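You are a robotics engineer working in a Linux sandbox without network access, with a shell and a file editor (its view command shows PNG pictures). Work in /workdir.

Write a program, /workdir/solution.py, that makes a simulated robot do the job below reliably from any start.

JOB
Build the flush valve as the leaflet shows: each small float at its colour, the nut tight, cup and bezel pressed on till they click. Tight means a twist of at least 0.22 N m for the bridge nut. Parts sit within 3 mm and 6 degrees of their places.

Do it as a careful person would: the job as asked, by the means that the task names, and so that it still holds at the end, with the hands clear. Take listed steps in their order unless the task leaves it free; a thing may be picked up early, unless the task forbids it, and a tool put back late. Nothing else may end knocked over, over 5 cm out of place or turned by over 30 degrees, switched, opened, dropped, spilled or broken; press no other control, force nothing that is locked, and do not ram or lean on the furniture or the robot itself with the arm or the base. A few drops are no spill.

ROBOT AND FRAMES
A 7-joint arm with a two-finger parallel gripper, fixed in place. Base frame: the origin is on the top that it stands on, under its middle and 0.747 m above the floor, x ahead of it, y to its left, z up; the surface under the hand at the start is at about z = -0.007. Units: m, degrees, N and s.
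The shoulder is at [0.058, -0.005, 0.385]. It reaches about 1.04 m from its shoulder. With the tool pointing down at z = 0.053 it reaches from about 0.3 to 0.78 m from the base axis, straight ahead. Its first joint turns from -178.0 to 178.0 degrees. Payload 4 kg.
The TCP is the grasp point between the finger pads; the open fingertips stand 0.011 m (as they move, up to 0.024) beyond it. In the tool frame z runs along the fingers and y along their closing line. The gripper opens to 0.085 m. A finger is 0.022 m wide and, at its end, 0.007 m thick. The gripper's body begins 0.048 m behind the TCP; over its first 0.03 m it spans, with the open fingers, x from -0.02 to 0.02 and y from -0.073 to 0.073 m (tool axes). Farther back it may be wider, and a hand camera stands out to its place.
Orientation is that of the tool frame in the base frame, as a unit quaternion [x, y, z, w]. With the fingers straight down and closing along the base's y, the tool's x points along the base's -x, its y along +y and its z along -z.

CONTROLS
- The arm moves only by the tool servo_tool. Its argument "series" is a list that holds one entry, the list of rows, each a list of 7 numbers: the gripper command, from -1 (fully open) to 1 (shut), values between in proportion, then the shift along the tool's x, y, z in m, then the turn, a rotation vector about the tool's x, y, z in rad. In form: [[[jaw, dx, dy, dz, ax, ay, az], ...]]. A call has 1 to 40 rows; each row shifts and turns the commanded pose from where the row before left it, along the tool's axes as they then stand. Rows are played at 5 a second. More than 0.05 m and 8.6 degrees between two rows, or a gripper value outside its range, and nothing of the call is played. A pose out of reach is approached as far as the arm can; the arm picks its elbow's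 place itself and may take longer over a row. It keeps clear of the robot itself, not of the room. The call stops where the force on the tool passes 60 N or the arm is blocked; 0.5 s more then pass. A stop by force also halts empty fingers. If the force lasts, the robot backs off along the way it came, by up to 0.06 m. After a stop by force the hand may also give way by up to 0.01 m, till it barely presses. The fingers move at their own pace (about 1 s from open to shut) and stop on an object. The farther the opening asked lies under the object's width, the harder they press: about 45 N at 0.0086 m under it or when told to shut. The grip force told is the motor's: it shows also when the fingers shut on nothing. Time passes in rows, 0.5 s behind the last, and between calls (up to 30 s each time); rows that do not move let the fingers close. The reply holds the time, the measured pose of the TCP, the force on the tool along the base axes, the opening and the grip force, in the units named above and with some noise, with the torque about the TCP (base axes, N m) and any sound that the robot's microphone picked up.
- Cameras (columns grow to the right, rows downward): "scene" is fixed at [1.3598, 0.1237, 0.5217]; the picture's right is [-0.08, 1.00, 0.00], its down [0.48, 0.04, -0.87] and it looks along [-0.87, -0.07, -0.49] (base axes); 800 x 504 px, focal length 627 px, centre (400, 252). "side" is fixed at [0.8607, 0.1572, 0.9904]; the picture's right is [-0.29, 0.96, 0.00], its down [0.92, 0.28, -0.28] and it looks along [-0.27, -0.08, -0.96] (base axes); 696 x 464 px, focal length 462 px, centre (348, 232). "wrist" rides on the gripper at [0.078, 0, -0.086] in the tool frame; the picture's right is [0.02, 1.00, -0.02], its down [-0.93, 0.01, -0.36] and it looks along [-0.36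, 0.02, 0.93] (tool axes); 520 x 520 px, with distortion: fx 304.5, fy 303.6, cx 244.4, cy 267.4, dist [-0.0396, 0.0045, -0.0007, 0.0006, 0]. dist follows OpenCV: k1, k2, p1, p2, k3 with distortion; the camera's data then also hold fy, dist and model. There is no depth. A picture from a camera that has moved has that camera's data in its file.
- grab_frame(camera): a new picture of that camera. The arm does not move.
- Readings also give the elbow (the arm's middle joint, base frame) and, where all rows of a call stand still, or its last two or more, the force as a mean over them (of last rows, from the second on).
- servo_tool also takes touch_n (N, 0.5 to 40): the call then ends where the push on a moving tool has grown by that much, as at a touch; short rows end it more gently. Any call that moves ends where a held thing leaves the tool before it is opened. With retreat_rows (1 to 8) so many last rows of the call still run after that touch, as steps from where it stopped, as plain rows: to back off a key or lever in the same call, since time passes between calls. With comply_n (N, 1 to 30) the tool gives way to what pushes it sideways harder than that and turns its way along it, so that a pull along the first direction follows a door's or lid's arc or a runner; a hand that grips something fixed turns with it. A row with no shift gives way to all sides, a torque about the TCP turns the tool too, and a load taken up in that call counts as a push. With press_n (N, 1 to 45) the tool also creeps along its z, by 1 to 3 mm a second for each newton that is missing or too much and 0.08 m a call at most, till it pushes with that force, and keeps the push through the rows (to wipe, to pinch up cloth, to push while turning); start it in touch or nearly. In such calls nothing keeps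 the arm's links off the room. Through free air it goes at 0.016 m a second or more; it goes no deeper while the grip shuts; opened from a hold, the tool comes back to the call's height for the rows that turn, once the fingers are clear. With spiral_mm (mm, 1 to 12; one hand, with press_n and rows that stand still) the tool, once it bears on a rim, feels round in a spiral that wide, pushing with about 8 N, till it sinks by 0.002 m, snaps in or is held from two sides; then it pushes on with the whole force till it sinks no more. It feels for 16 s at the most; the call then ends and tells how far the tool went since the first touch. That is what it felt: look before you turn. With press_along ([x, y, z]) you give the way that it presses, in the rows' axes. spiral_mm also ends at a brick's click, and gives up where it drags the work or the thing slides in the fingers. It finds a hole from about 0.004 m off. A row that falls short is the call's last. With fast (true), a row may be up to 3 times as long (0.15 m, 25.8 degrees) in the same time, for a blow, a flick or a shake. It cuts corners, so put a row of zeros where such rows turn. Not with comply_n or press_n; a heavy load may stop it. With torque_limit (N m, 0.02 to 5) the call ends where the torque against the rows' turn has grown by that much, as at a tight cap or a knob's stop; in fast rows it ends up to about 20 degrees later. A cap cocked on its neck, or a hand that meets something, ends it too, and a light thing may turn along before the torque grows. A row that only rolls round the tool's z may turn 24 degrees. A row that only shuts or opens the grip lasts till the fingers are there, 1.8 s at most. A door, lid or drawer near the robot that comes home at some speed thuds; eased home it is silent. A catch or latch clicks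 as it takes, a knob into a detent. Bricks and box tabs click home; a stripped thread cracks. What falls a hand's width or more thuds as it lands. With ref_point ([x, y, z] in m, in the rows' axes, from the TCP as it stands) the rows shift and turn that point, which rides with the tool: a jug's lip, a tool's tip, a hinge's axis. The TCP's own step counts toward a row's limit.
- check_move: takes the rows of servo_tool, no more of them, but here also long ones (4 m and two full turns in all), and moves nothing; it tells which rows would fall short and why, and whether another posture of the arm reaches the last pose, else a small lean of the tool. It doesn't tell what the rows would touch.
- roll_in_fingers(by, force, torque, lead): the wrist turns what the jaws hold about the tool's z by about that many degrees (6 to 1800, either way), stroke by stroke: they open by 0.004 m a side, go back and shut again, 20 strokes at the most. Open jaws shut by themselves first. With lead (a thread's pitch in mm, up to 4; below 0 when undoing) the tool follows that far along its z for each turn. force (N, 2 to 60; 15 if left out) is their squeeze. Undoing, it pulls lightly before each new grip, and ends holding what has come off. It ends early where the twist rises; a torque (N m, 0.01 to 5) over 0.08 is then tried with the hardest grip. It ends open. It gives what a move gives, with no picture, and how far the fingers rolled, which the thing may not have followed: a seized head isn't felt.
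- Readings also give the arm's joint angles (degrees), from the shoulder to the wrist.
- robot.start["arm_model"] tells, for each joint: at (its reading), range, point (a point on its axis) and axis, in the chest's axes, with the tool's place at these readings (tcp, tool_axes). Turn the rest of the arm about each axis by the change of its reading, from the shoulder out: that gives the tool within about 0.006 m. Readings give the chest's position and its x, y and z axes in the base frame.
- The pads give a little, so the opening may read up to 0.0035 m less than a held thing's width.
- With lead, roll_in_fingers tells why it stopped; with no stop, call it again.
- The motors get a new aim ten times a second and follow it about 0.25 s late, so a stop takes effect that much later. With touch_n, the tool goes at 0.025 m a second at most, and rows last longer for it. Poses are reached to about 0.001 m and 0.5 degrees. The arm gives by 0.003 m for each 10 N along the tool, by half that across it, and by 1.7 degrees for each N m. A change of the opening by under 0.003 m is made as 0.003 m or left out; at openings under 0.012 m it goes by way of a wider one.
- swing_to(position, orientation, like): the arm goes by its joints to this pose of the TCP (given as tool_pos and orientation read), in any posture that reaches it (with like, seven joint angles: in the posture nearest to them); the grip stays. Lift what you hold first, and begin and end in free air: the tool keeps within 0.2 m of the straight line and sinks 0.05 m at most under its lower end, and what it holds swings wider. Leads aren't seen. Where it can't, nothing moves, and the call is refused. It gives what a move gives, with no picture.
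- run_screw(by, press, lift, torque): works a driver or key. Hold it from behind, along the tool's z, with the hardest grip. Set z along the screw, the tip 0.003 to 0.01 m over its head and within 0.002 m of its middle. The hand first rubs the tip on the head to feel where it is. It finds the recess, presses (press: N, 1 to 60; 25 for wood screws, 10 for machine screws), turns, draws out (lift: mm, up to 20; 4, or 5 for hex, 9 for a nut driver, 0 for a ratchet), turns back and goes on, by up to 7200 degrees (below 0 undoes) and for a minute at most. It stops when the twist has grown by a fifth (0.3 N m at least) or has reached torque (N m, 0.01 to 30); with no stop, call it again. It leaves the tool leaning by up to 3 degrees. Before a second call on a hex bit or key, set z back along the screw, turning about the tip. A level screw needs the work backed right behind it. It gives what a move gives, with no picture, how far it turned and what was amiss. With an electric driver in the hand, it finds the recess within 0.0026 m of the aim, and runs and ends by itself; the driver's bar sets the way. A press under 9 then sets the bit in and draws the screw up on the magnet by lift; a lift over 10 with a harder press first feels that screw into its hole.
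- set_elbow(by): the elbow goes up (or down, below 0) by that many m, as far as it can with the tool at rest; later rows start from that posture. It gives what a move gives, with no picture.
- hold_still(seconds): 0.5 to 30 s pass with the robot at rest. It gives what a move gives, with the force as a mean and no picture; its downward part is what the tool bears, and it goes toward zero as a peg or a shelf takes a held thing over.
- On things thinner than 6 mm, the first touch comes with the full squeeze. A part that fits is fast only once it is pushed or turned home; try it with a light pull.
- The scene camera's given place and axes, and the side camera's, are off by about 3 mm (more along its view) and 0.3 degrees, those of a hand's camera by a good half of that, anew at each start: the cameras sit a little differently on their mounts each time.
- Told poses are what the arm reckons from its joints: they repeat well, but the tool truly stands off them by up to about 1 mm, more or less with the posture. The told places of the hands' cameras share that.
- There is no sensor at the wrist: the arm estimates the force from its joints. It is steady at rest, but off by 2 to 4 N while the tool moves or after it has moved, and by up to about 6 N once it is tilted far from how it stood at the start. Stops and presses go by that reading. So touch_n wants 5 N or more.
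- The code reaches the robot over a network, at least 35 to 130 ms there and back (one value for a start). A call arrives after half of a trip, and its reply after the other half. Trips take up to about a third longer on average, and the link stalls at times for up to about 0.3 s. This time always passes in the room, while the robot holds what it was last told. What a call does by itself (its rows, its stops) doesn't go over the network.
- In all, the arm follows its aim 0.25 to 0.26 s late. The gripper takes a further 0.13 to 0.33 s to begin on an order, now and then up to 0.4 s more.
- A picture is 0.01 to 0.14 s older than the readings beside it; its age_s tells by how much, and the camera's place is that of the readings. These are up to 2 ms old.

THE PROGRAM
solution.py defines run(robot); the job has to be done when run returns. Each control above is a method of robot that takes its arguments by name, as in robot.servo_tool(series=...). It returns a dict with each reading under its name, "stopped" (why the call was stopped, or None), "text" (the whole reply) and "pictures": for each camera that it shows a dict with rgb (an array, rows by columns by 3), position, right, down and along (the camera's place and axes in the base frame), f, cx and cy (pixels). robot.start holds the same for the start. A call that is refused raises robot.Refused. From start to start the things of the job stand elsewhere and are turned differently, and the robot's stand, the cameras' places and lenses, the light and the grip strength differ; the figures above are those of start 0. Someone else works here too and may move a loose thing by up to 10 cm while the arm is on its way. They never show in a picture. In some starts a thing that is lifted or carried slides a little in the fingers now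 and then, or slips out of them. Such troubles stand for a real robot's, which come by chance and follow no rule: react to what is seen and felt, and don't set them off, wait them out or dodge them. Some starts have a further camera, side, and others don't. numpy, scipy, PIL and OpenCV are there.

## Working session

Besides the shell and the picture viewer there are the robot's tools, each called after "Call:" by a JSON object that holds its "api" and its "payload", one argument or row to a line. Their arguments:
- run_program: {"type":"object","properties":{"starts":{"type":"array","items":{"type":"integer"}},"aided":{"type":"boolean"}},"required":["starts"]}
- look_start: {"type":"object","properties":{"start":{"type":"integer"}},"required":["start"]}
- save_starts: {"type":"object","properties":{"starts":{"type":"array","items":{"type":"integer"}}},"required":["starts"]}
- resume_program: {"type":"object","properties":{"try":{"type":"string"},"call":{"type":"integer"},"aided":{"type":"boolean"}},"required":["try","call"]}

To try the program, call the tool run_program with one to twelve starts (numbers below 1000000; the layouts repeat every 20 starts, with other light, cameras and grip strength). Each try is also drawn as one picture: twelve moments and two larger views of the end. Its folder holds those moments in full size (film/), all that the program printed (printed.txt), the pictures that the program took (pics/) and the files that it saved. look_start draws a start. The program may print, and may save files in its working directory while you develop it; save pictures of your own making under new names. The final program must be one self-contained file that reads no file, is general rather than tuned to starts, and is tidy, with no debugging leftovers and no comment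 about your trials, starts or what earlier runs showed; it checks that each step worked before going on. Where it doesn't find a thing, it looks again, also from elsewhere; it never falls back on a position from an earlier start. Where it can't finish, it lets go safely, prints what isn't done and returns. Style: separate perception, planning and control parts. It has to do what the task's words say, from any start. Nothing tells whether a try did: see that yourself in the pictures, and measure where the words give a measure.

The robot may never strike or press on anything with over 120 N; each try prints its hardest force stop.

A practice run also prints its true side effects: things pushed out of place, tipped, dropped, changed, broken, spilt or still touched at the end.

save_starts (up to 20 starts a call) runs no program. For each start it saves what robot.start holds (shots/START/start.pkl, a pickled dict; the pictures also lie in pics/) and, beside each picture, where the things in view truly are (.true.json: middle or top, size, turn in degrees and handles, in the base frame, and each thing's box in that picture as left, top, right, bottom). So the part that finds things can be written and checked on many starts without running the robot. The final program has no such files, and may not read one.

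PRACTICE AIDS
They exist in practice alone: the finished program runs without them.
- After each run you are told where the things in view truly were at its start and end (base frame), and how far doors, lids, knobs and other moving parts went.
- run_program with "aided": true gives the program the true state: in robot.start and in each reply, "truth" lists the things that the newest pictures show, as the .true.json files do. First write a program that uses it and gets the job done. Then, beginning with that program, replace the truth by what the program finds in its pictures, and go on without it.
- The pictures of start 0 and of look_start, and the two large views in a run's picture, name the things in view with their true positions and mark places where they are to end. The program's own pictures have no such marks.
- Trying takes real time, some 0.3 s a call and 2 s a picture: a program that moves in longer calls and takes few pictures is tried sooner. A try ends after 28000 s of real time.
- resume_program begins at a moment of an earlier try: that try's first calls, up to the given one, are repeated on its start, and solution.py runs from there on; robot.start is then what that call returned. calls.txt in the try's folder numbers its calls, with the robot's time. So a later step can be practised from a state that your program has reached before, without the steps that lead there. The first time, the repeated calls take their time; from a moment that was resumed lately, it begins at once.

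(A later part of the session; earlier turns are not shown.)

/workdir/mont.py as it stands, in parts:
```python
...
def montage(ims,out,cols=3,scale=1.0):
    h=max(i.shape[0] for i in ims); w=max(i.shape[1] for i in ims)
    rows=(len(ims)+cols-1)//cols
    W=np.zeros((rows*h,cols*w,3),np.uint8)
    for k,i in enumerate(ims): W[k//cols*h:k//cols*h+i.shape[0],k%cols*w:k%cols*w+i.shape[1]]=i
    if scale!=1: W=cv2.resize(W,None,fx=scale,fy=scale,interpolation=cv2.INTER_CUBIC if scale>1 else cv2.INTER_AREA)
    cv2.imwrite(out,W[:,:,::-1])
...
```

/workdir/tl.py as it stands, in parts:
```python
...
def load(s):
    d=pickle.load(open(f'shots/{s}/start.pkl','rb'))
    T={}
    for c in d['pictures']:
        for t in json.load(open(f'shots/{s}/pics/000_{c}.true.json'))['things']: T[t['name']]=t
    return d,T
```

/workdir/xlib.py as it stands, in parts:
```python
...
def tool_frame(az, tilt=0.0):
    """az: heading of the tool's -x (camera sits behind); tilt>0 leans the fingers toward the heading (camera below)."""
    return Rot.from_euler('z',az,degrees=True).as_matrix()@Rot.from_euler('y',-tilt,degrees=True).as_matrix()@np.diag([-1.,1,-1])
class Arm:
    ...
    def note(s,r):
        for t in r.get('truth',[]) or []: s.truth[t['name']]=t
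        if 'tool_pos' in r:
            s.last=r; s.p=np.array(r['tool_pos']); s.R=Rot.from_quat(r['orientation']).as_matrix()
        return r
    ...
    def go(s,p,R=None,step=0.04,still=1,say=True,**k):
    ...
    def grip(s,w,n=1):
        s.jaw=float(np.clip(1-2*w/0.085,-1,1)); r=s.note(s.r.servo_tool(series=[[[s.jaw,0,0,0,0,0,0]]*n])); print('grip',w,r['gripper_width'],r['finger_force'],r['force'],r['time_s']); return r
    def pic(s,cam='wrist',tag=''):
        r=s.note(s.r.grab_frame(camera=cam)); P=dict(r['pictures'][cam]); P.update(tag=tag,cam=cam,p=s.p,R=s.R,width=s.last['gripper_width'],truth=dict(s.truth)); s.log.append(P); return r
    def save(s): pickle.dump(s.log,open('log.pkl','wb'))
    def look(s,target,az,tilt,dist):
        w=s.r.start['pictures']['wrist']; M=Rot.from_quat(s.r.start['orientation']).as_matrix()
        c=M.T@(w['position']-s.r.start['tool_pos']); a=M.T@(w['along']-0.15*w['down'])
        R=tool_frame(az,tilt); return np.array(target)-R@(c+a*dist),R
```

View /workdir/v/a.png

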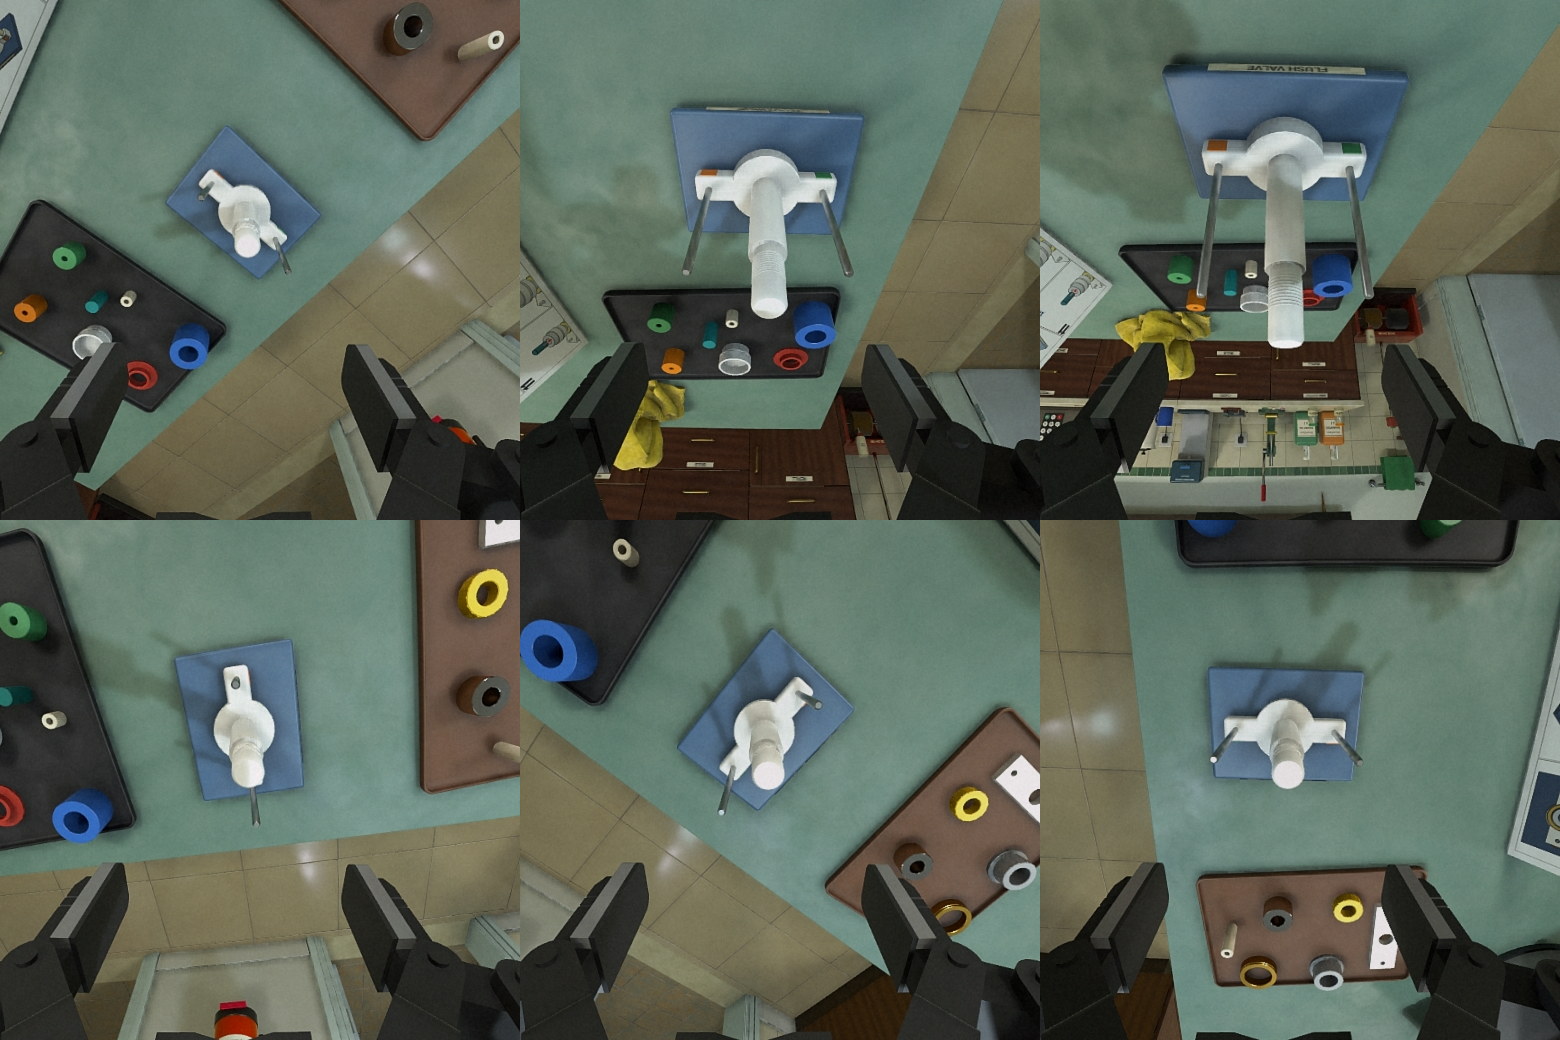

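View /workdir/v/b.png

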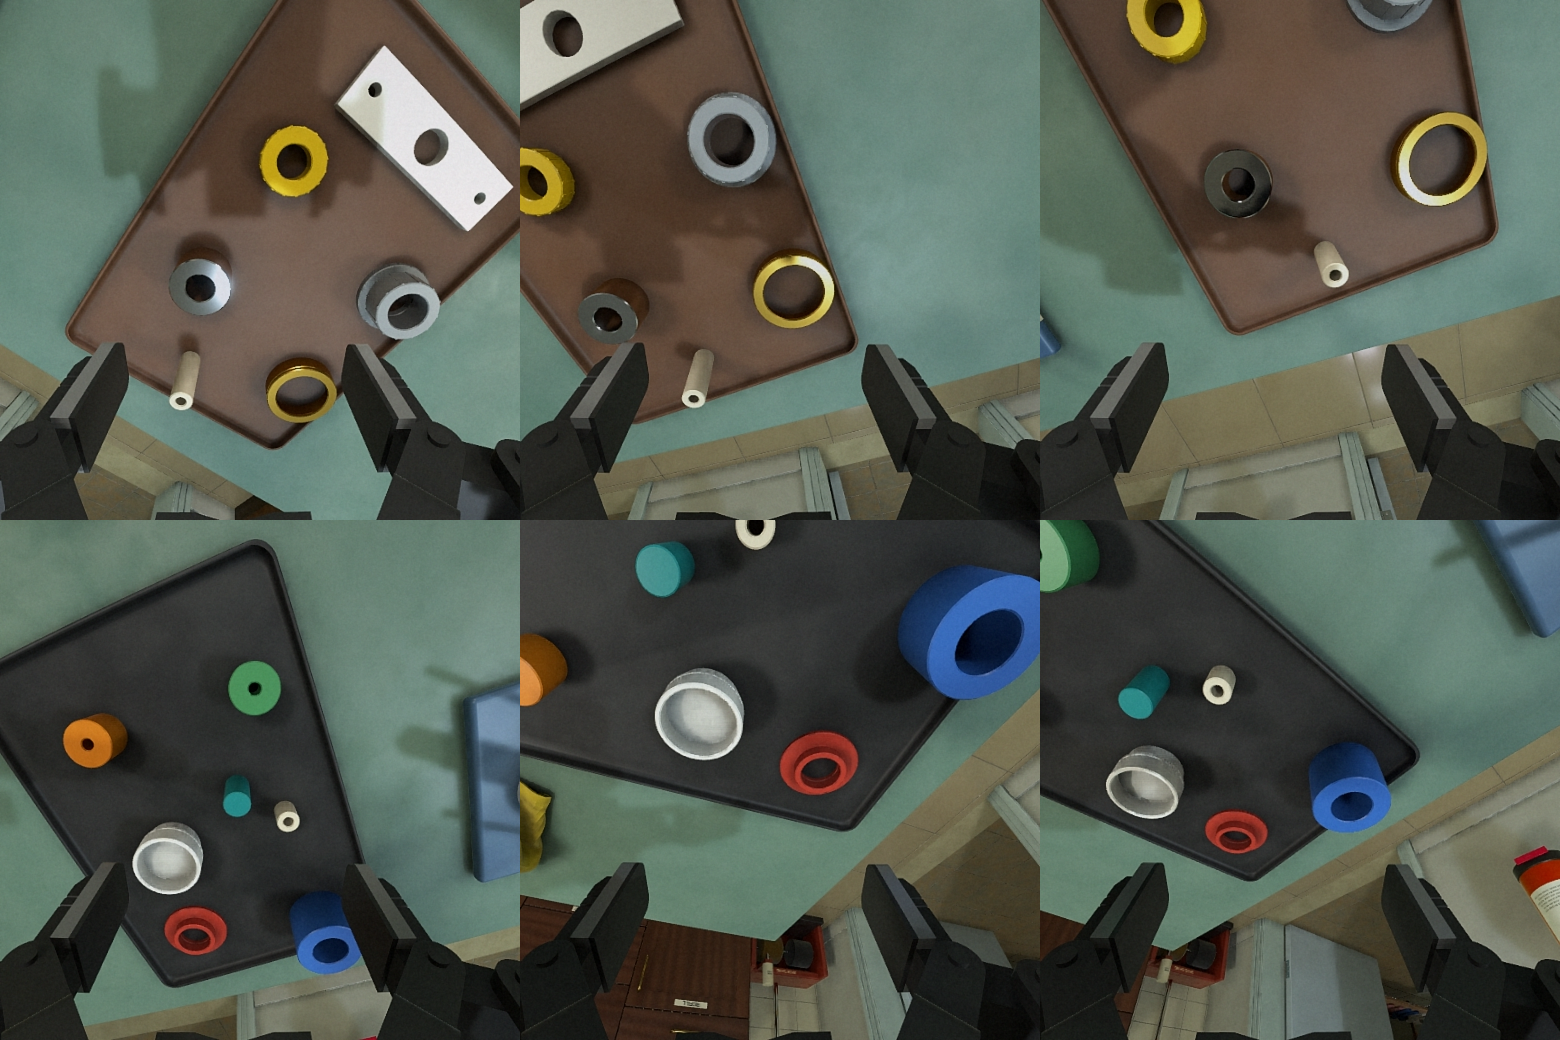

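View /workdir/runs/002_start0/film.png

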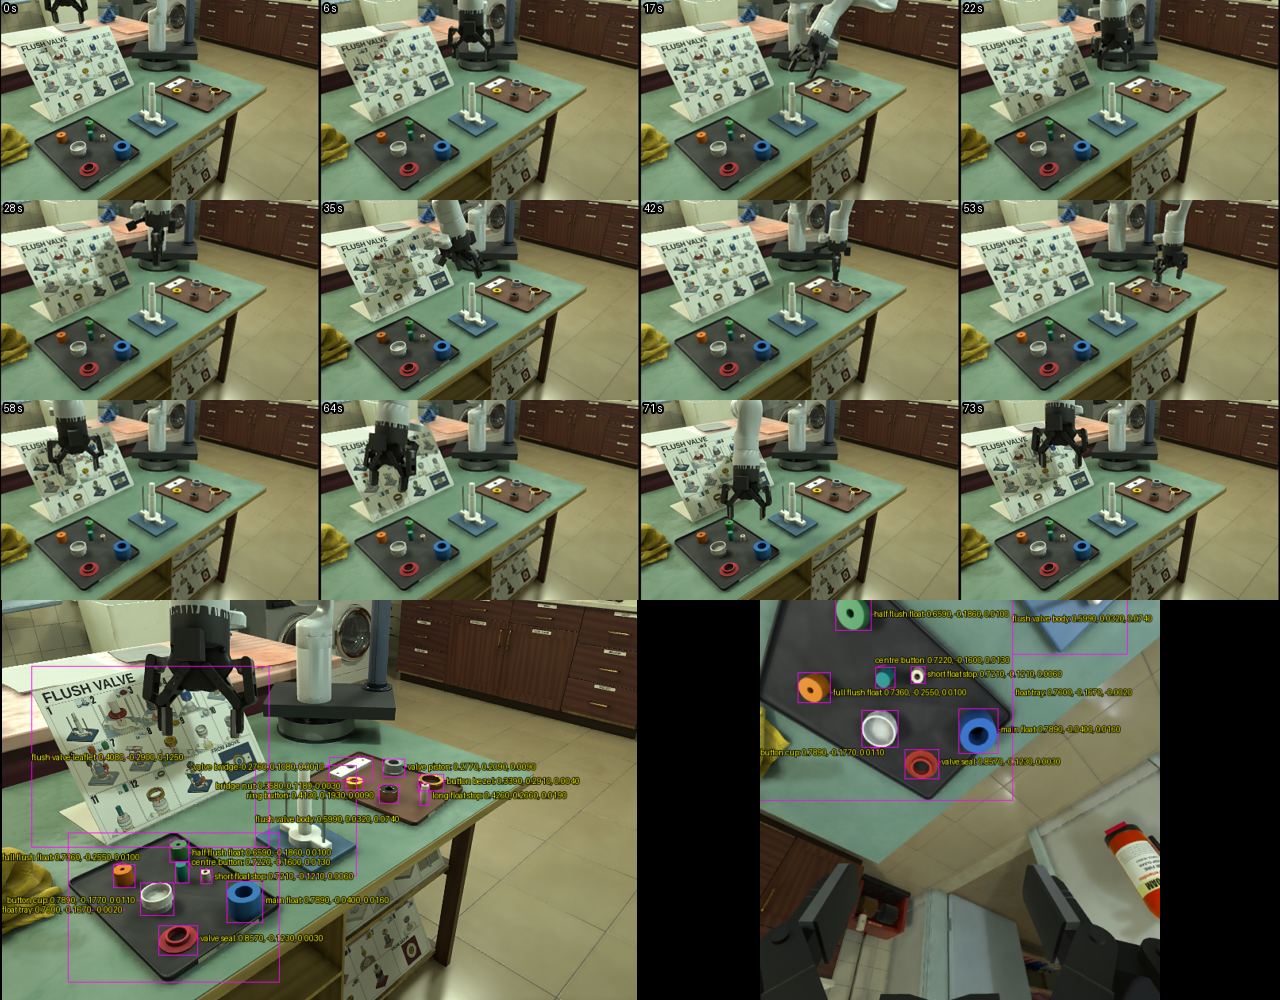

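```bash
cd /workdir; python3 - <<'E'
s=open('xlib.py').read()
s=s.replace('np.diag([-1.,1,-1])','np.diag([1.,-1,-1])').replace("az: heading of the tool's -x (camera sits behind); tilt>0 leans the fingers toward the heading (camera below).","camera toward heading; tilt leans the fingers toward the heading")
s+='''
    def swing(s,p,R):
        K=Kin(s.r.start); q=K.best(np.array(p),R)
        if q is None: print('no ik',p); return None
        t=time.time()
        try: r=s.note(s.r.swing_to(position=[float(x) for x in p],orientation=Rot.from_matrix(R).as_quat().tolist(),like=np.degrees(q).tolist()))
        except s.r.Refused as e: print('refused',e); return None
        print('swing',np.array(p),'err',(s.p-p)*1000,np.degrees(q).round(0),r['joint angles'],r['stopped'],r['time_s'],round(time.time()-t,1)); return r
def rod(a,t):
    K=np.array([[0,-a[2],a[1]],[a[2],0,-a[0]],[-a[1],a[0],0]]); return np.eye(3)+np.sin(t)*K+(1-np.cos(t))*K@K
class Kin:
    def __init__(s,st):
        m=st['arm_model']; c=np.array(st['chest position'])
        s.at=np.radians(m['at']); s.lim=np.radians(m['range']); s.pt=np.array(m['point'])+c; s.ax=np.array(m['axis']); s.ax/=np.linalg.norm(s.ax,axis=1)[:,None]
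        s.tcp=np.array(m['tcp'])+c; s.R0=np.array(m['tool_axes']).T
    def fk(s,q):
        R=np.eye(3); t=np.zeros(3); P=[]; A=[]
        for i in range(7):
            P.append(R@s.pt[i]+t); A.append(R@s.ax[i]); M=rod(s.ax[i],q[i]-s.at[i]); t=t+R@(s.pt[i]-M@s.pt[i]); R=R@M
        return R@s.tcp+t,R@s.R0,np.array(P),np.array(A)
    def ik(s,p,R,q):
        q=q.copy()
        for it in range(60):
            p0,R0,P,A=s.fk(q); e=np.r_[p-p0,0.3*Rot.from_matrix(R@R0.T).as_rotvec(),-0.3*q[2]]
            if np.linalg.norm(e)<1e-4: return (q+np.pi)%(2*np.pi)-np.pi
            J=np.vstack([np.cross(A,p0-P).T,0.3*A.T,[0,0,.3,0,0,0,0]]); d=np.linalg.solve(J.T@J+1e-4*np.eye(7),J.T@e); q+=d*min(1,0.5/np.abs(d).max())
    def best(s,p,R):
        b=-np.degrees(np.arctan2(p[1],p[0])); out=[]
        for q5,q6 in [(0,50),(0,-50),(90,50),(-90,50)]:
            q=s.ik(p,R,np.radians([b,30,0,85,q5,q6,0.]))
            if q is not None and (q>s.lim[:,0]).all() and (q<s.lim[:,1]).all(): out.append(q)
        return min(out,key=lambda q:q[4]**2+q[6]**2) if out else None
'''
open('xlib.py','w').write(s)
E
cat > e2.py <<'E'
def run(robot):
    A=Arm(robot); T=A.truth
    sc=robot.start['pictures']['scene']
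    A.go(A.p+[0,0,0.03])
    c=sc['position']+0.42*sc['along']; az=np.degrees(np.arctan2(sc['along'][1],sc['along'][0]))
    # hand square to the scene camera
    for name,xa in [('side',sc['right']),('front',-sc['along'])]:
        z=sc['down']/np.linalg.norm(sc['down']); x=xa-z*(xa@z); x/=np.linalg.norm(x); R=np.c_[x,np.cross(z,x),z]
        p=c+0.11*z
        if A.swing(p,R):
            A.grip(0.085); A.pic('scene','hand'+name)
            for w in ([0.06,0.04,0.02,0.0] if name=='front' else [0.04]):
                A.grip(w); A.pic('scene','hand'+name)
    A.grip(0.085)
    A.go([*A.p[:2],0.33])
    b=np.array(T['flush valve body']['centre']); yaw=T['flush valve body']['yaw']
    def view(c,az,tilt,d,tag):
        p,R=A.look(c,az,tilt,d)
        if A.swing([*p[:2],0.3],R):
            A.go(p,R,still=2); A.pic(tag=tag); A.go([*p[:2],0.3],R,say=False)
    for az,tilt,d in [(30,25,0.26),(100,70,0.24),(-80,70,0.24),(-60,95,0.22),(120,25,0.24),(-60,25,0.24)]:
        view(b+[0,0,0.02],az,tilt,d,'body')
    for names in [['bridge nut','ring button'],['valve piston','button bezel'],['valve bridge'],['half flush float','centre button'],['button cup','valve seal'],['main float','short float stop']]:
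        c=np.mean([T[n]['centre'] for n in names],0); be=np.degrees(np.arctan2(c[1],c[0]))
        view(c,be,25,0.2,'parts')
        view(c,be+(90 if c[1]>0 else 0),70,0.2,'parts')
    print(T.get('flush valve leaflet'))
    A.save()
E
cat xlib.py e2.py > solution.py
```

```text
(no output)
```

Call:
{"api": "run_program", "payload": {
  "starts": [9],
  "aided": true
}}

```text
start 9: the program ran to its end; ended at 194 s after 79 calls; force stops 0; side effects: none; picture: runs/003_start9/film.png
truly, at the start (base frame, m): flush valve body middle [0.531, 0.042, 0.077], turned 120.0 degrees; valve seal middle [0.825, -0.114, 0.003], turned 138.0 degrees; valve piston middle [0.317, 0.281, 0.01], turned 72.0 degrees; main float middle [0.747, -0.195, 0.017], turned 71.0 degrees; long float stop middle [0.47, 0.243, 0.02], turned -12.0 degrees; half flush float middle [0.645, -0.175, 0.011], turned -14.0 degrees; short float stop middle [0.698, -0.08, 0.007], turned -67.0 degrees; full flush float middle [0.707, -0.236, 0.011], turned 49.0 degrees; valve bridge middle [0.257, 0.243, 0.001], turned 101.0 degrees; ring button middle [0.409, 0.212, 0.01], turned -139.0 degrees; centre button middle [0.702, -0.162, 0.014], turned -42.0 degrees; bridge nut middle [0.341, 0.192, 0.004], turned 21.0 degrees; button cup middle [0.739, -0.064, 0.012], turned -165.0 degrees; button bezel middle [0.426, 0.329, 0.004], turned -85.0 degrees; button tray middle [0.348, 0.26, -0.002], turned 101.0 degrees
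truly, at the end (base frame, m): flush valve body middle [0.531, 0.041, 0.077], turned 121.0 degrees; valve seal middle [0.825, -0.114, 0.003], turned 138.0 degrees; valve piston middle [0.376, 0.284, 0.01], turned 70.0 degrees; main float middle [0.747, -0.195, 0.017], turned 71.0 degrees; long float stop middle [0.471, 0.244, 0.02], turned -10.0 degrees; half flush float middle [0.645, -0.175, 0.011], turned -14.0 degrees; short float stop middle [0.698, -0.08, 0.007], turned -67.0 degrees; full flush float middle [0.707, -0.236, 0.011], turned 49.0 degrees; valve bridge middle [0.257, 0.243, 0.001], turned 101.0 degrees; ring button middle [0.41, 0.212, 0.01], turned -138.0 degrees; centre button middle [0.702, -0.162, 0.014], turned -42.0 degrees; bridge nut middle [0.341, 0.192, 0.004], turned 21.0 degrees; button cup middle [0.739, -0.064, 0.012], turned -165.0 degrees; button bezel middle [0.426, 0.329, 0.004], turned -85.0 degrees; float tray middle [0.73, -0.151, -0.002], turned 138.0 degrees; flush valve leaflet middle [0.316, -0.17, 0.125], turned 134.0 degrees
 [-1.0, 55.5, -1.0, 78.6, 132.9, -100.9, -34.6] None 135.4 7.9
go [0.448  0.2217 0.0211] err mm [ 0.2319 -1.2358 12.8359] deg [-1.1   2.29  0.47] None [-3.7, -2.4, 28.5] [0.6, 86.9, 1.6, 62.7, 133.1, -92.3, -24.4] 137.8 2.8
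no ik [np.float64(0.21053619312546606), np.float64(0.19044244139659483), 0.3]
swing [0.3391 0.1653 0.3   ] err [-0.7039 -0.0875  0.2   ] [ -6.  47.   0. 100. 142. -96. -21.] [-5.4, 47.1, 0.4, 100.0, 141.5, -95.5, -20.7] None 141.7 1.0
go [0.3391 0.1653 0.0151] err mm [ 6.8961 -4.1875 20.9359] deg [-0.34 -0.39 -0.51] stopped in row 9: the arm was blocked; the commanded pose is now the measured one [0.1, 2.3, -1.4] [-5.4, 81.0, 1.2, 86.0, 140.4, -80.2, -7.8] 144.0 1.8
swing [ 0.6042 -0.1576  0.3   ] err [0.0026 0.0217 0.1   ] [-17.  25.  -0. 100.  -3.  29.   5.] [-17.4, 25.5, -0.4, 100.4, -2.4, 29.2, 5.0] None 154.3 4.9
go [ 0.6042 -0.1576  0.1023] err mm [-0.8974  0.0217 -0.2602] deg [ 0.02  0.09 -0.31] None [-0.5, -2.1, 2.1] [-18.0, 47.3, -1.7, 108.9, -2.9, -1.0, 5.8] 156.3 1.3
no ik [np.float64(0.5624778785497838), np.float64(-0.1471840221359047), 0.3]
swing [ 0.7119 -0.0873  0.3   ] err [ 0.4312  0.8258 -0.4   ] [-8. 36. -0. 81. -1. 38.  2.] [-8.3, 36.3, -0.5, 80.9, -0.4, 38.2, 1.7] None 159.8 1.0
go [ 0.7119 -0.0873  0.0973] err mm [ 0.0312 -0.2742 -0.0602] deg [ 0.05  0.01 -0.07] None [0.0, -1.6, 1.0] [-8.6, 54.2, -0.8, 89.5, -0.6, 11.3, 2.3] 162.0 1.3
swing [ 0.6691 -0.0825  0.3   ] err [-0.2393  0.1627 -0.1   ] [ -9.  39.   0. 130.   3. -59.  -1.] [-9.3, 38.5, -0.3, 130.1, 2.9, -58.6, -0.7] None 169.6 3.5
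go [ 0.6691 -0.0825  0.0216] err mm [ 0.4607 -1.4373  0.5359] deg [-0.23 -0.01  0.03] None [-2.3, -2.8, -0.8] [-8.6, 84.1, 0.8, 113.3, 2.3, -87.4, 0.2] 172.0 1.5
swing [ 0.6527 -0.1306  0.3   ] err [0.3104 0.0938 0.5   ] [-13.  30.  -0.  92.  -2.  33.   4.] [-13.0, 30.0, 0.1, 92.5, -2.2, 32.3, 4.0] None 179.7 3.5
go [ 0.6527 -0.1306  0.1018] err mm [-1.4896 -0.3062 -0.6602] deg [-0.17  0.32  0.04] None [-0.8, -1.7, 0.4] [-13.6, 49.9, -0.8, 100.7, -2.4, 4.8, 4.8] 181.7 1.2
swing [ 0.6104 -0.1226  0.3   ] err [0.1575 0.2537 0.2   ] [-15.  37.   0. 139.   4. -67.  -0.] [-14.3, 37.2, 0.1, 139.3, 3.5, -66.4, 0.0] None 189.3 4.0
go [ 0.6104 -0.1226  0.0261] err mm [-0.1425  0.5537 -0.8641] deg [-0.03 -0.19 -0.03] None [0.9, -0.3, 1.0] [-13.8, 86.8, 0.8, 121.1, 3.1, -98.1, 0.6] 191.7 1.9
{'name': 'flush valve leaflet', 'centre': [0.316, -0.17, 0.125], 'size': [0.42, 0.193, 0.265], 'yaw': 134.0, 'tilt': 0, 'foot_top_z': [-0.007, 0.258]}
```

```bash
cd /workdir; head -40 runs/003_start9/printed.txt | cut -c1-200; python3 -c "
import pickle,mont
L=pickle.load(open('runs/003_start9/log.pkl','rb'))
print([p['tag'] for p in L])
mont.montage([p['rgb'][:,130:670] for p in L if p['tag'][:4]=='hand'][:7][1:],'v/a.png',3)
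mont.montage([p['rgb'] for p in L if p['tag'] in ('body','parts')],'v/b.png',4,0.8)
"
```

```text
go [0.3686 0.2997 0.3577] err mm [-0.5  0.1  0.3] deg [0. 0. 0.] None [-1.3, -0.8, -0.2] [36.8, 19.5, -9.9, 92.2, 3.5, 68.5, 132.5] 1.0 0.7
swing [0.3256 0.5415 0.2412] err [ 0.0039 -0.0311 -0.0919] [ 51.  40.  -0.  88. 143. -44.  -4.] [52.2, 39.8, 1.3, 88.5, 141.4, -43.7, -2.2] None 9.5 5.3
grip 0.085 0.085 0.0 [-0.1, -0.1, 0.6] 10.3
grip 0.04 0.0406 0.1 [1.4, 0.2, 0.6] 11.9
swing [0.3256 0.5415 0.2412] err [0.1039 0.1689 0.2081] [ 51.  40.   0.  88. -37.  44.  87.] [50.2, 40.1, -1.8, 88.0, -35.7, 43.2, 85.6] None 22.7 6.2
grip 0.085 0.085 0.0 [1.2, 0.3, -0.9] 24.3
grip 0.06 0.0605 0.1 [1.1, 0.4, -0.9] 25.8
grip 0.04 0.0406 0.0 [1.3, 0.3, -0.9] 27.3
grip 0.02 0.0203 0.1 [1.2, 0.2, -0.9] 28.8
grip 0.0 0.0 32.4 [1.2, 0.3, -0.8] 30.3
grip 0.085 0.085 0.1 [1.4, 0.1, -0.8] 32.4
go [0.3257 0.5416 0.33  ] err mm [-0.1 -0.2  0.4] deg [ 0.09 -0.06 -0.02] None [-1.2, -0.5, -0.9] [52.4, 33.6, 1.9, 81.5, -32.2, 55.1, 78.0] 33.8 0.9
swing [ 0.4646 -0.0055  0.3   ] err [-0.3069 -0.4376 -0.1   ] [-14.  10.  -0. 124. -34.  32.  71.] [-13.4, 10.1, 0.9, 124.2, -34.6, 31.9, 71.4] None 37.5 2.2
go [ 0.4646 -0.0055  0.2463] err mm [-0.4069  0.4624  0.0648] deg [-0.32 -0.1   0.45] None [-0.3, -1.9, 1.6] [-17.7, 17.2, -4.8, 128.7, -45.7, 21.7, 84.9] 38.9 1.0
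no ik [np.float64(0.5636558339073341), np.float64(-0.10081358287898903), 0.3]
swing [0.4983 0.1848 0.3   ] err [ 0.0558 -0.0136 -0.2   ] [  50.   59.    0.   69. -132. -106.   39.] [49.7, 59.5, -1.7, 68.5, -131.1, -106.4, 38.2] None 47.9 4.5
go [0.4983 0.1848 0.1338] err mm [0.5558 0.6864 0.2066] deg [ 0.13 -0.14  0.11] None [0.5, 0.7, -1.7] [49.8, 76.7, -1.5, 63.5, -132.8, -97.9, 28.7] 49.9 1.3
swing [0.461  0.1496 0.3   ] err [-0.0992  0.0825  0.1   ] [  59.   64.    0.   96. -116. -104.   18.] [59.8, 64.0, 0.9, 96.2, -116.8, -103.6, 18.0] None 53.8 1.3
go [0.461  0.1496 0.0653] err mm [ 3.5008 -2.0175 11.7231] deg [3.48 2.35 0.44] None [1.0, -6.4, 28.8] [60.5, 90.6, 2.3, 78.0, -119.8, -94.6, 11.3] 56.0 2.5
swing [ 0.5761 -0.0214  0.3   ] err [-0.2959  0.0875  0.2   ] [-13.  45.  -0.  63. -18.  89. 136.] [-13.4, 45.2, -0.3, 63.6, -18.0, 88.9, 136.4] None 69.9 6.6
go [ 0.5761 -0.0214  0.2265] err mm [-0.2959 -0.0125 -0.5769] deg [-0.02  0.23  0.03] None [1.6, -0.1, 1.0] [-13.6, 49.8, -1.0, 68.7, -17.4, 79.7, 138.8] 71.3 0.9
swing [0.4859 0.1054 0.3   ] err [ 0.3959 -0.1875 -0.1   ] [  31.   24.    0.  103.   30.   57. -108.] [33.0, 23.9, 2.8, 103.0, 28.7, 57.0, -106.8] None 85.6 6.9
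go [0.4859 0.1054 0.2265] err mm [-0.7041 -0.1875  0.1231] deg [ 0.13 -0.19 -0.33] None [0.1, -2.6, -1.0] [33.5, 30.8, 3.4, 108.6, 33.3, 45.9, -115.5] 87.0 1.2
swing [0.3165 0.1633 0.3   ] err [ 0.1418 -0.2471 -0.1   ] [ 35.  -7.  -0. 142.   8.  20. -14.] [31.1, -6.5, -3.3, 141.4, 5.9, 20.4, -11.4] None 93.8 3.0
go [0.3165 0.1633 0.0968] err mm [ -0.1582  -0.0471 173.5398] deg [ 0.08  0.24 -0.05] None [0.1, -2.4, 1.8] [29.2, -1.3, -5.6, 145.2, 12.2, 11.6, -18.0] 95.2 1.0
swing [0.434  0.1056 0.3   ] err [ 0.2522  0.0035 -0.3   ] [ -16.   52.   -0.   88.  137. -100.  -28.] [-16.1, 51.7, 0.6, 88.0, 137.1, -99.9, -27.2] None 103.7 4.5
go [0.434  0.1056 0.0211] err mm [-0.5478  0.7035  3.9359] deg [-1.56 -0.8   0.1 ] None [-3.8, 4.0, 14.6] [-15.2, 83.4, 1.6, 75.5, 136.9, -84.4, -14.1] 106.1 2.1
swing [0.3215 0.2558 0.3   ] err [-0.4743  0.4794 -0.4   ] [ 47.   2.   0. 133.   9.  20. -15.] [40.8, 2.4, -6.3, 133.4, 10.3, 19.7, -16.5] None 115.6 4.4
go [0.3215 0.2558 0.0968] err mm [ 0.5257 -0.0206  0.6398] deg [ 0.11  0.13 -0.07] None [-0.8, -2.6, 1.2] [6.8, 66.9, -60.7, 145.0, -53.9, -65.8, 57.2] 120.5 3.9
swing [0.448  0.2217 0.3   ] err [0.0319 0.4642 0.2   ] [  -0.   55.   -0.   79.  133. -101.  -34.] [-1.0, 55.5, -1.0, 78.6, 132.9, -100.9, -34.6] None 135.4 7.9
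go [0.448  0.2217 0.0211] err mm [ 0.2319 -1.2358 12.8359] deg [-1.1   2.29  0.47] None [-3.7, -2.4, 28.5] [0.6, 86.9, 1.6, 62.7, 133.1, -92.3, -24.4] 137.8 2.8
no ik [np.float64(0.21053619312546606), np.float64(0.19044244139659483), 0.3]
swing [0.3391 0.1653 0.3   ] err [-0.7039 -0.0875  0.2   ] [ -6.  47.   0. 100. 142. -96. -21.] [-5.4, 47.1, 0.4, 100.0, 141.5, -95.5, -20.7] None 141.7 1.0
go [0.3391 0.1653 0.0151] err mm [ 6.8961 -4.1875 20.9359] deg [-0.34 -0.39 -0.51] stopped in row 9: the arm was blocked; the commanded pose is now the measured one [0.1, 2.3, -1.4] [-5.4, 81.0, 1.2, 
swing [ 0.6042 -0.1576  0.3   ] err [0.0026 0.0217 0.1   ] [-17.  25.  -0. 100.  -3.  29.   5.] [-17.4, 25.5, -0.4, 100.4, -2.4, 29.2, 5.0] None 154.3 4.9
go [ 0.6042 -0.1576  0.1023] err mm [-0.8974  0.0217 -0.2602] deg [ 0.02  0.09 -0.31] None [-0.5, -2.1, 2.1] [-18.0, 47.3, -1.7, 108.9, -2.9, -1.0, 5.8] 156.3 1.3
no ik [np.float64(0.5624778785497838), np.float64(-0.1471840221359047), 0.3]
swing [ 0.7119 -0.0873  0.3   ] err [ 0.4312  0.8258 -0.4   ] [-8. 36. -0. 81. -1. 38.  2.] [-8.3, 36.3, -0.5, 80.9, -0.4, 38.2, 1.7] None 159.8 1.0
go [ 0.7119 -0.0873  0.0973] err mm [ 0.0312 -0.2742 -0.0602] deg [ 0.05  0.01 -0.07] None [0.0, -1.6, 1.0] [-8.6, 54.2, -0.8, 89.5, -0.6, 11.3, 2.3] 162.0 1.3
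swing [ 0.6691 -0.0825  0.3   ] err [-0.2393  0.1627 -0.1   ] [ -9.  39.   0. 130.   3. -59.  -1.] [-9.3, 38.5, -0.3, 130.1, 2.9, -58.6, -0.7] None 169.6 3.5
['handside', 'handside', 'handfront', 'handfront', 'handfront', 'handfront', 'handfront', 'body', 'body', 'body', 'body', 'body', 'parts', 'parts', 'parts', 'parts', 'parts', 'parts', 'parts', 'parts', 'parts', 'parts']
```

View /workdir/v/a.png

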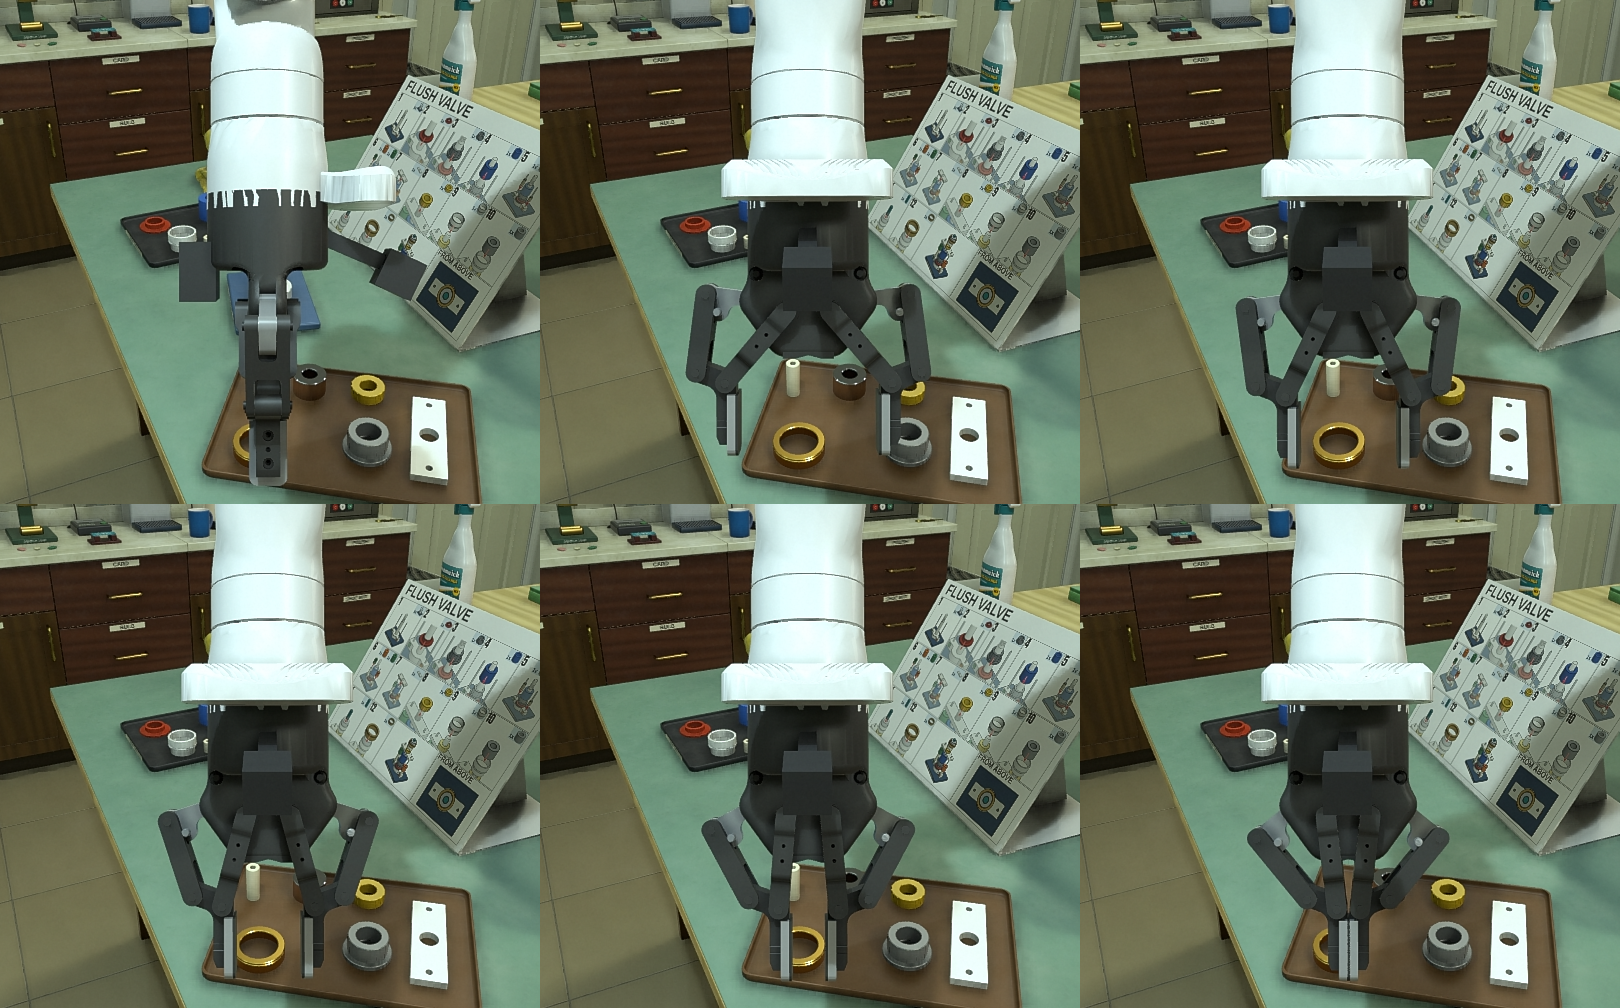

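View /workdir/v/b.png

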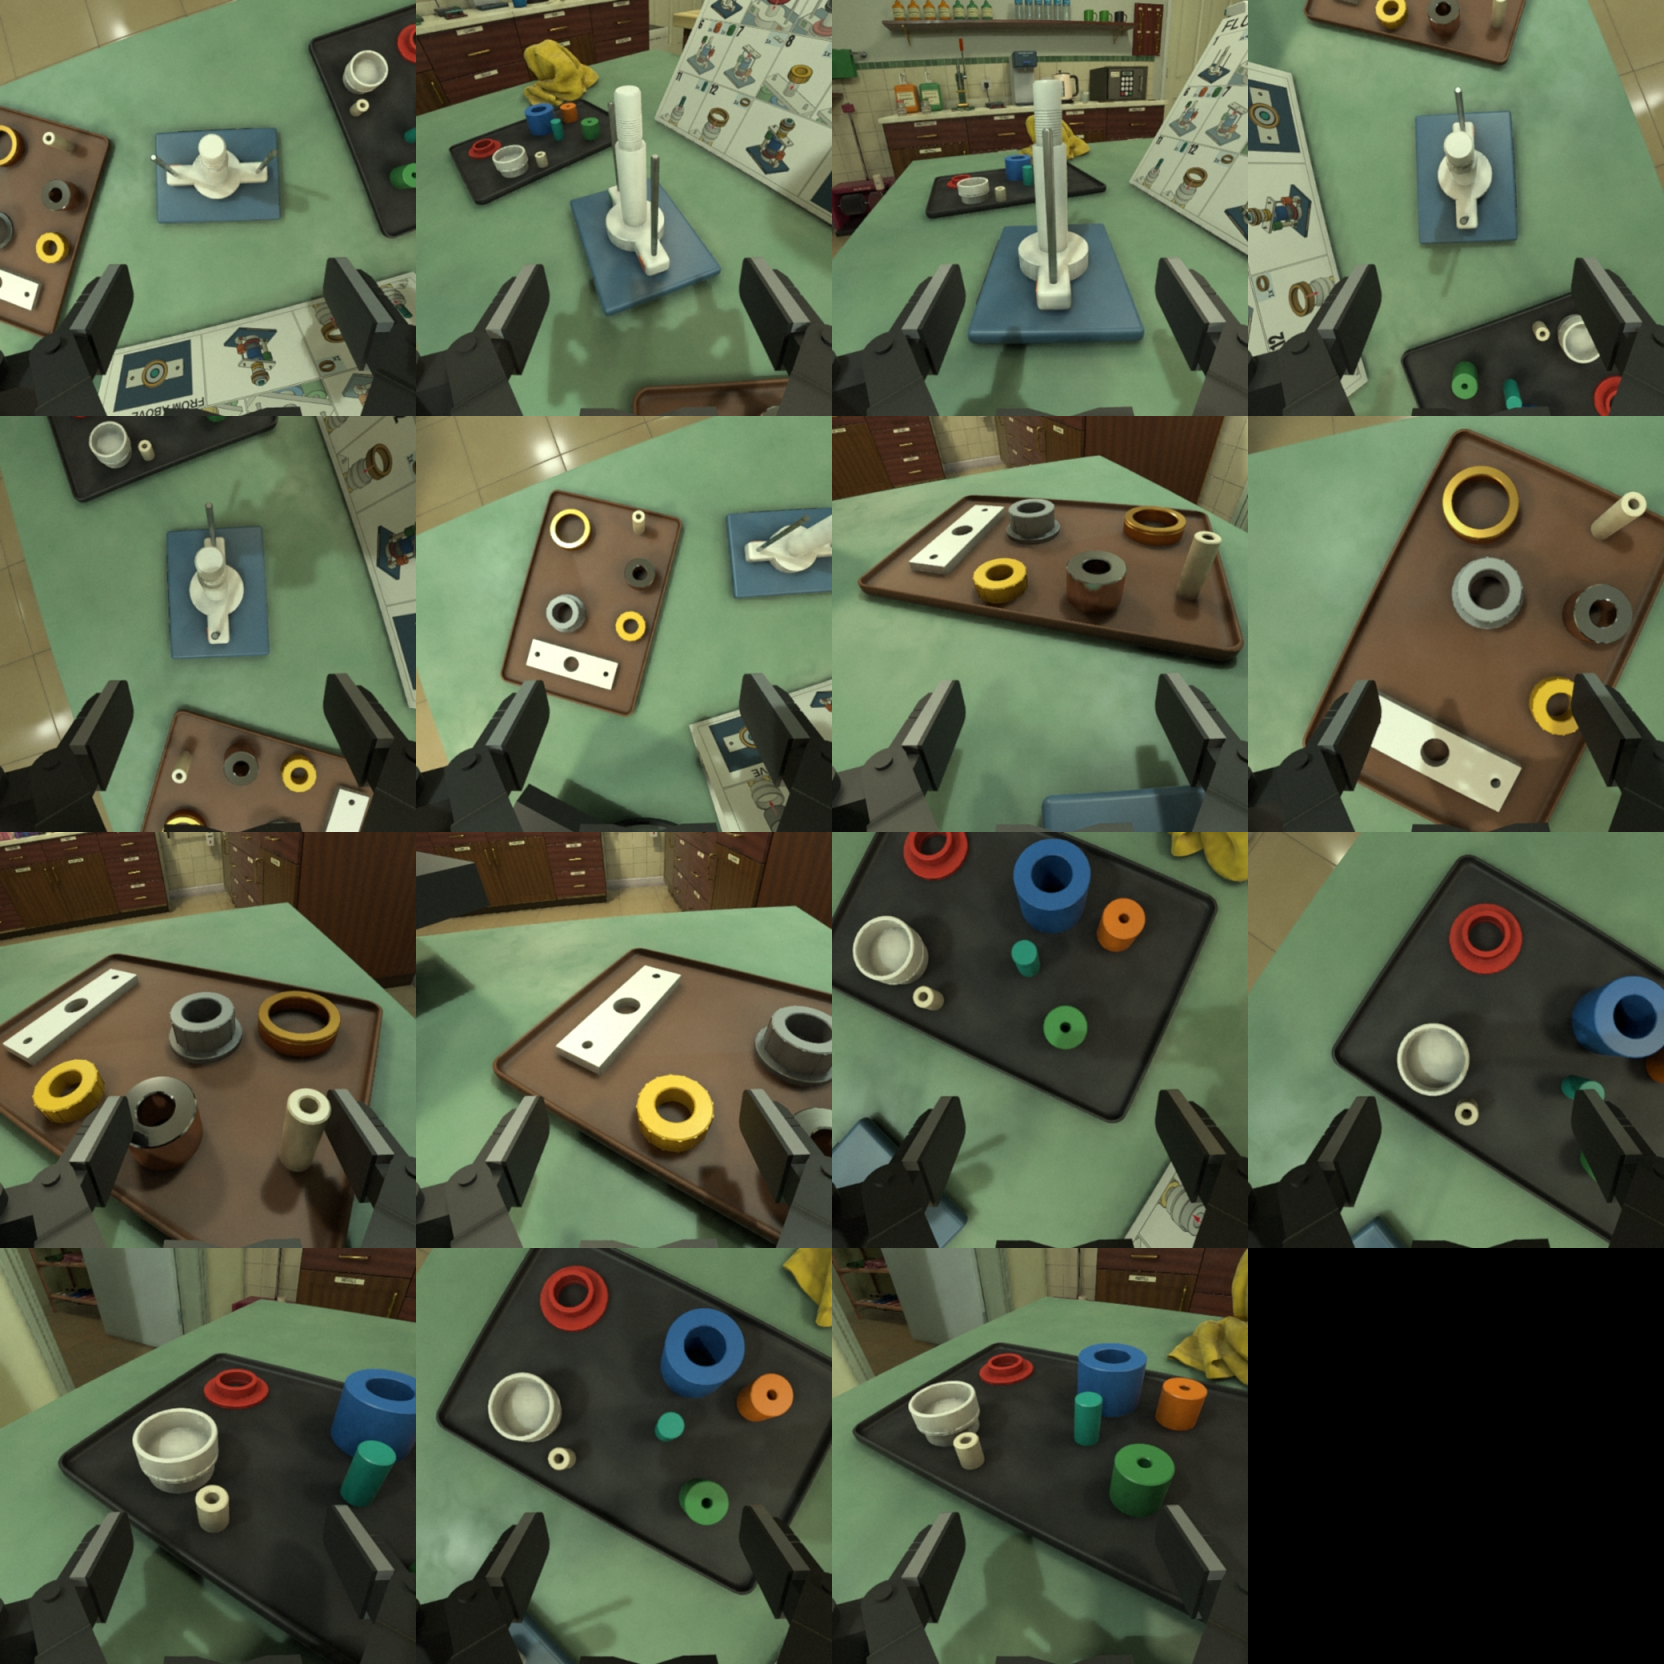

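```bash
cd /workdir; python3 -c "
import pickle,mont,cv2
L=[p for p in pickle.load(open('runs/003_start9/log.pkl','rb')) if p['cam']=='wrist']
M=[p for p in pickle.load(open('runs/002_start0/log.pkl','rb')) if p['cam']=='wrist']
def c(p,x,y,r): return cv2.resize(p['rgb'][max(y-r,0):y+r,max(x-r,0):x+r],(400,400),interpolation=cv2.INTER_CUBIC)
mont.montage([c(M[2],245,290,70),c(M[2],245,170,95),c(L[2],270,150,60),c(L[1],275,160,60),c(L[8],257,245,60),c(L[8],373,238,60),c(L[9],323,352,60),c(L[12],220,250,65),c(L[12],295,175,50),c(M[11],178,195,60),c(M[11],298,243,50),c(M[8],210,138,55)],'v/a.png',4)
"
```

```text
(no output)
```

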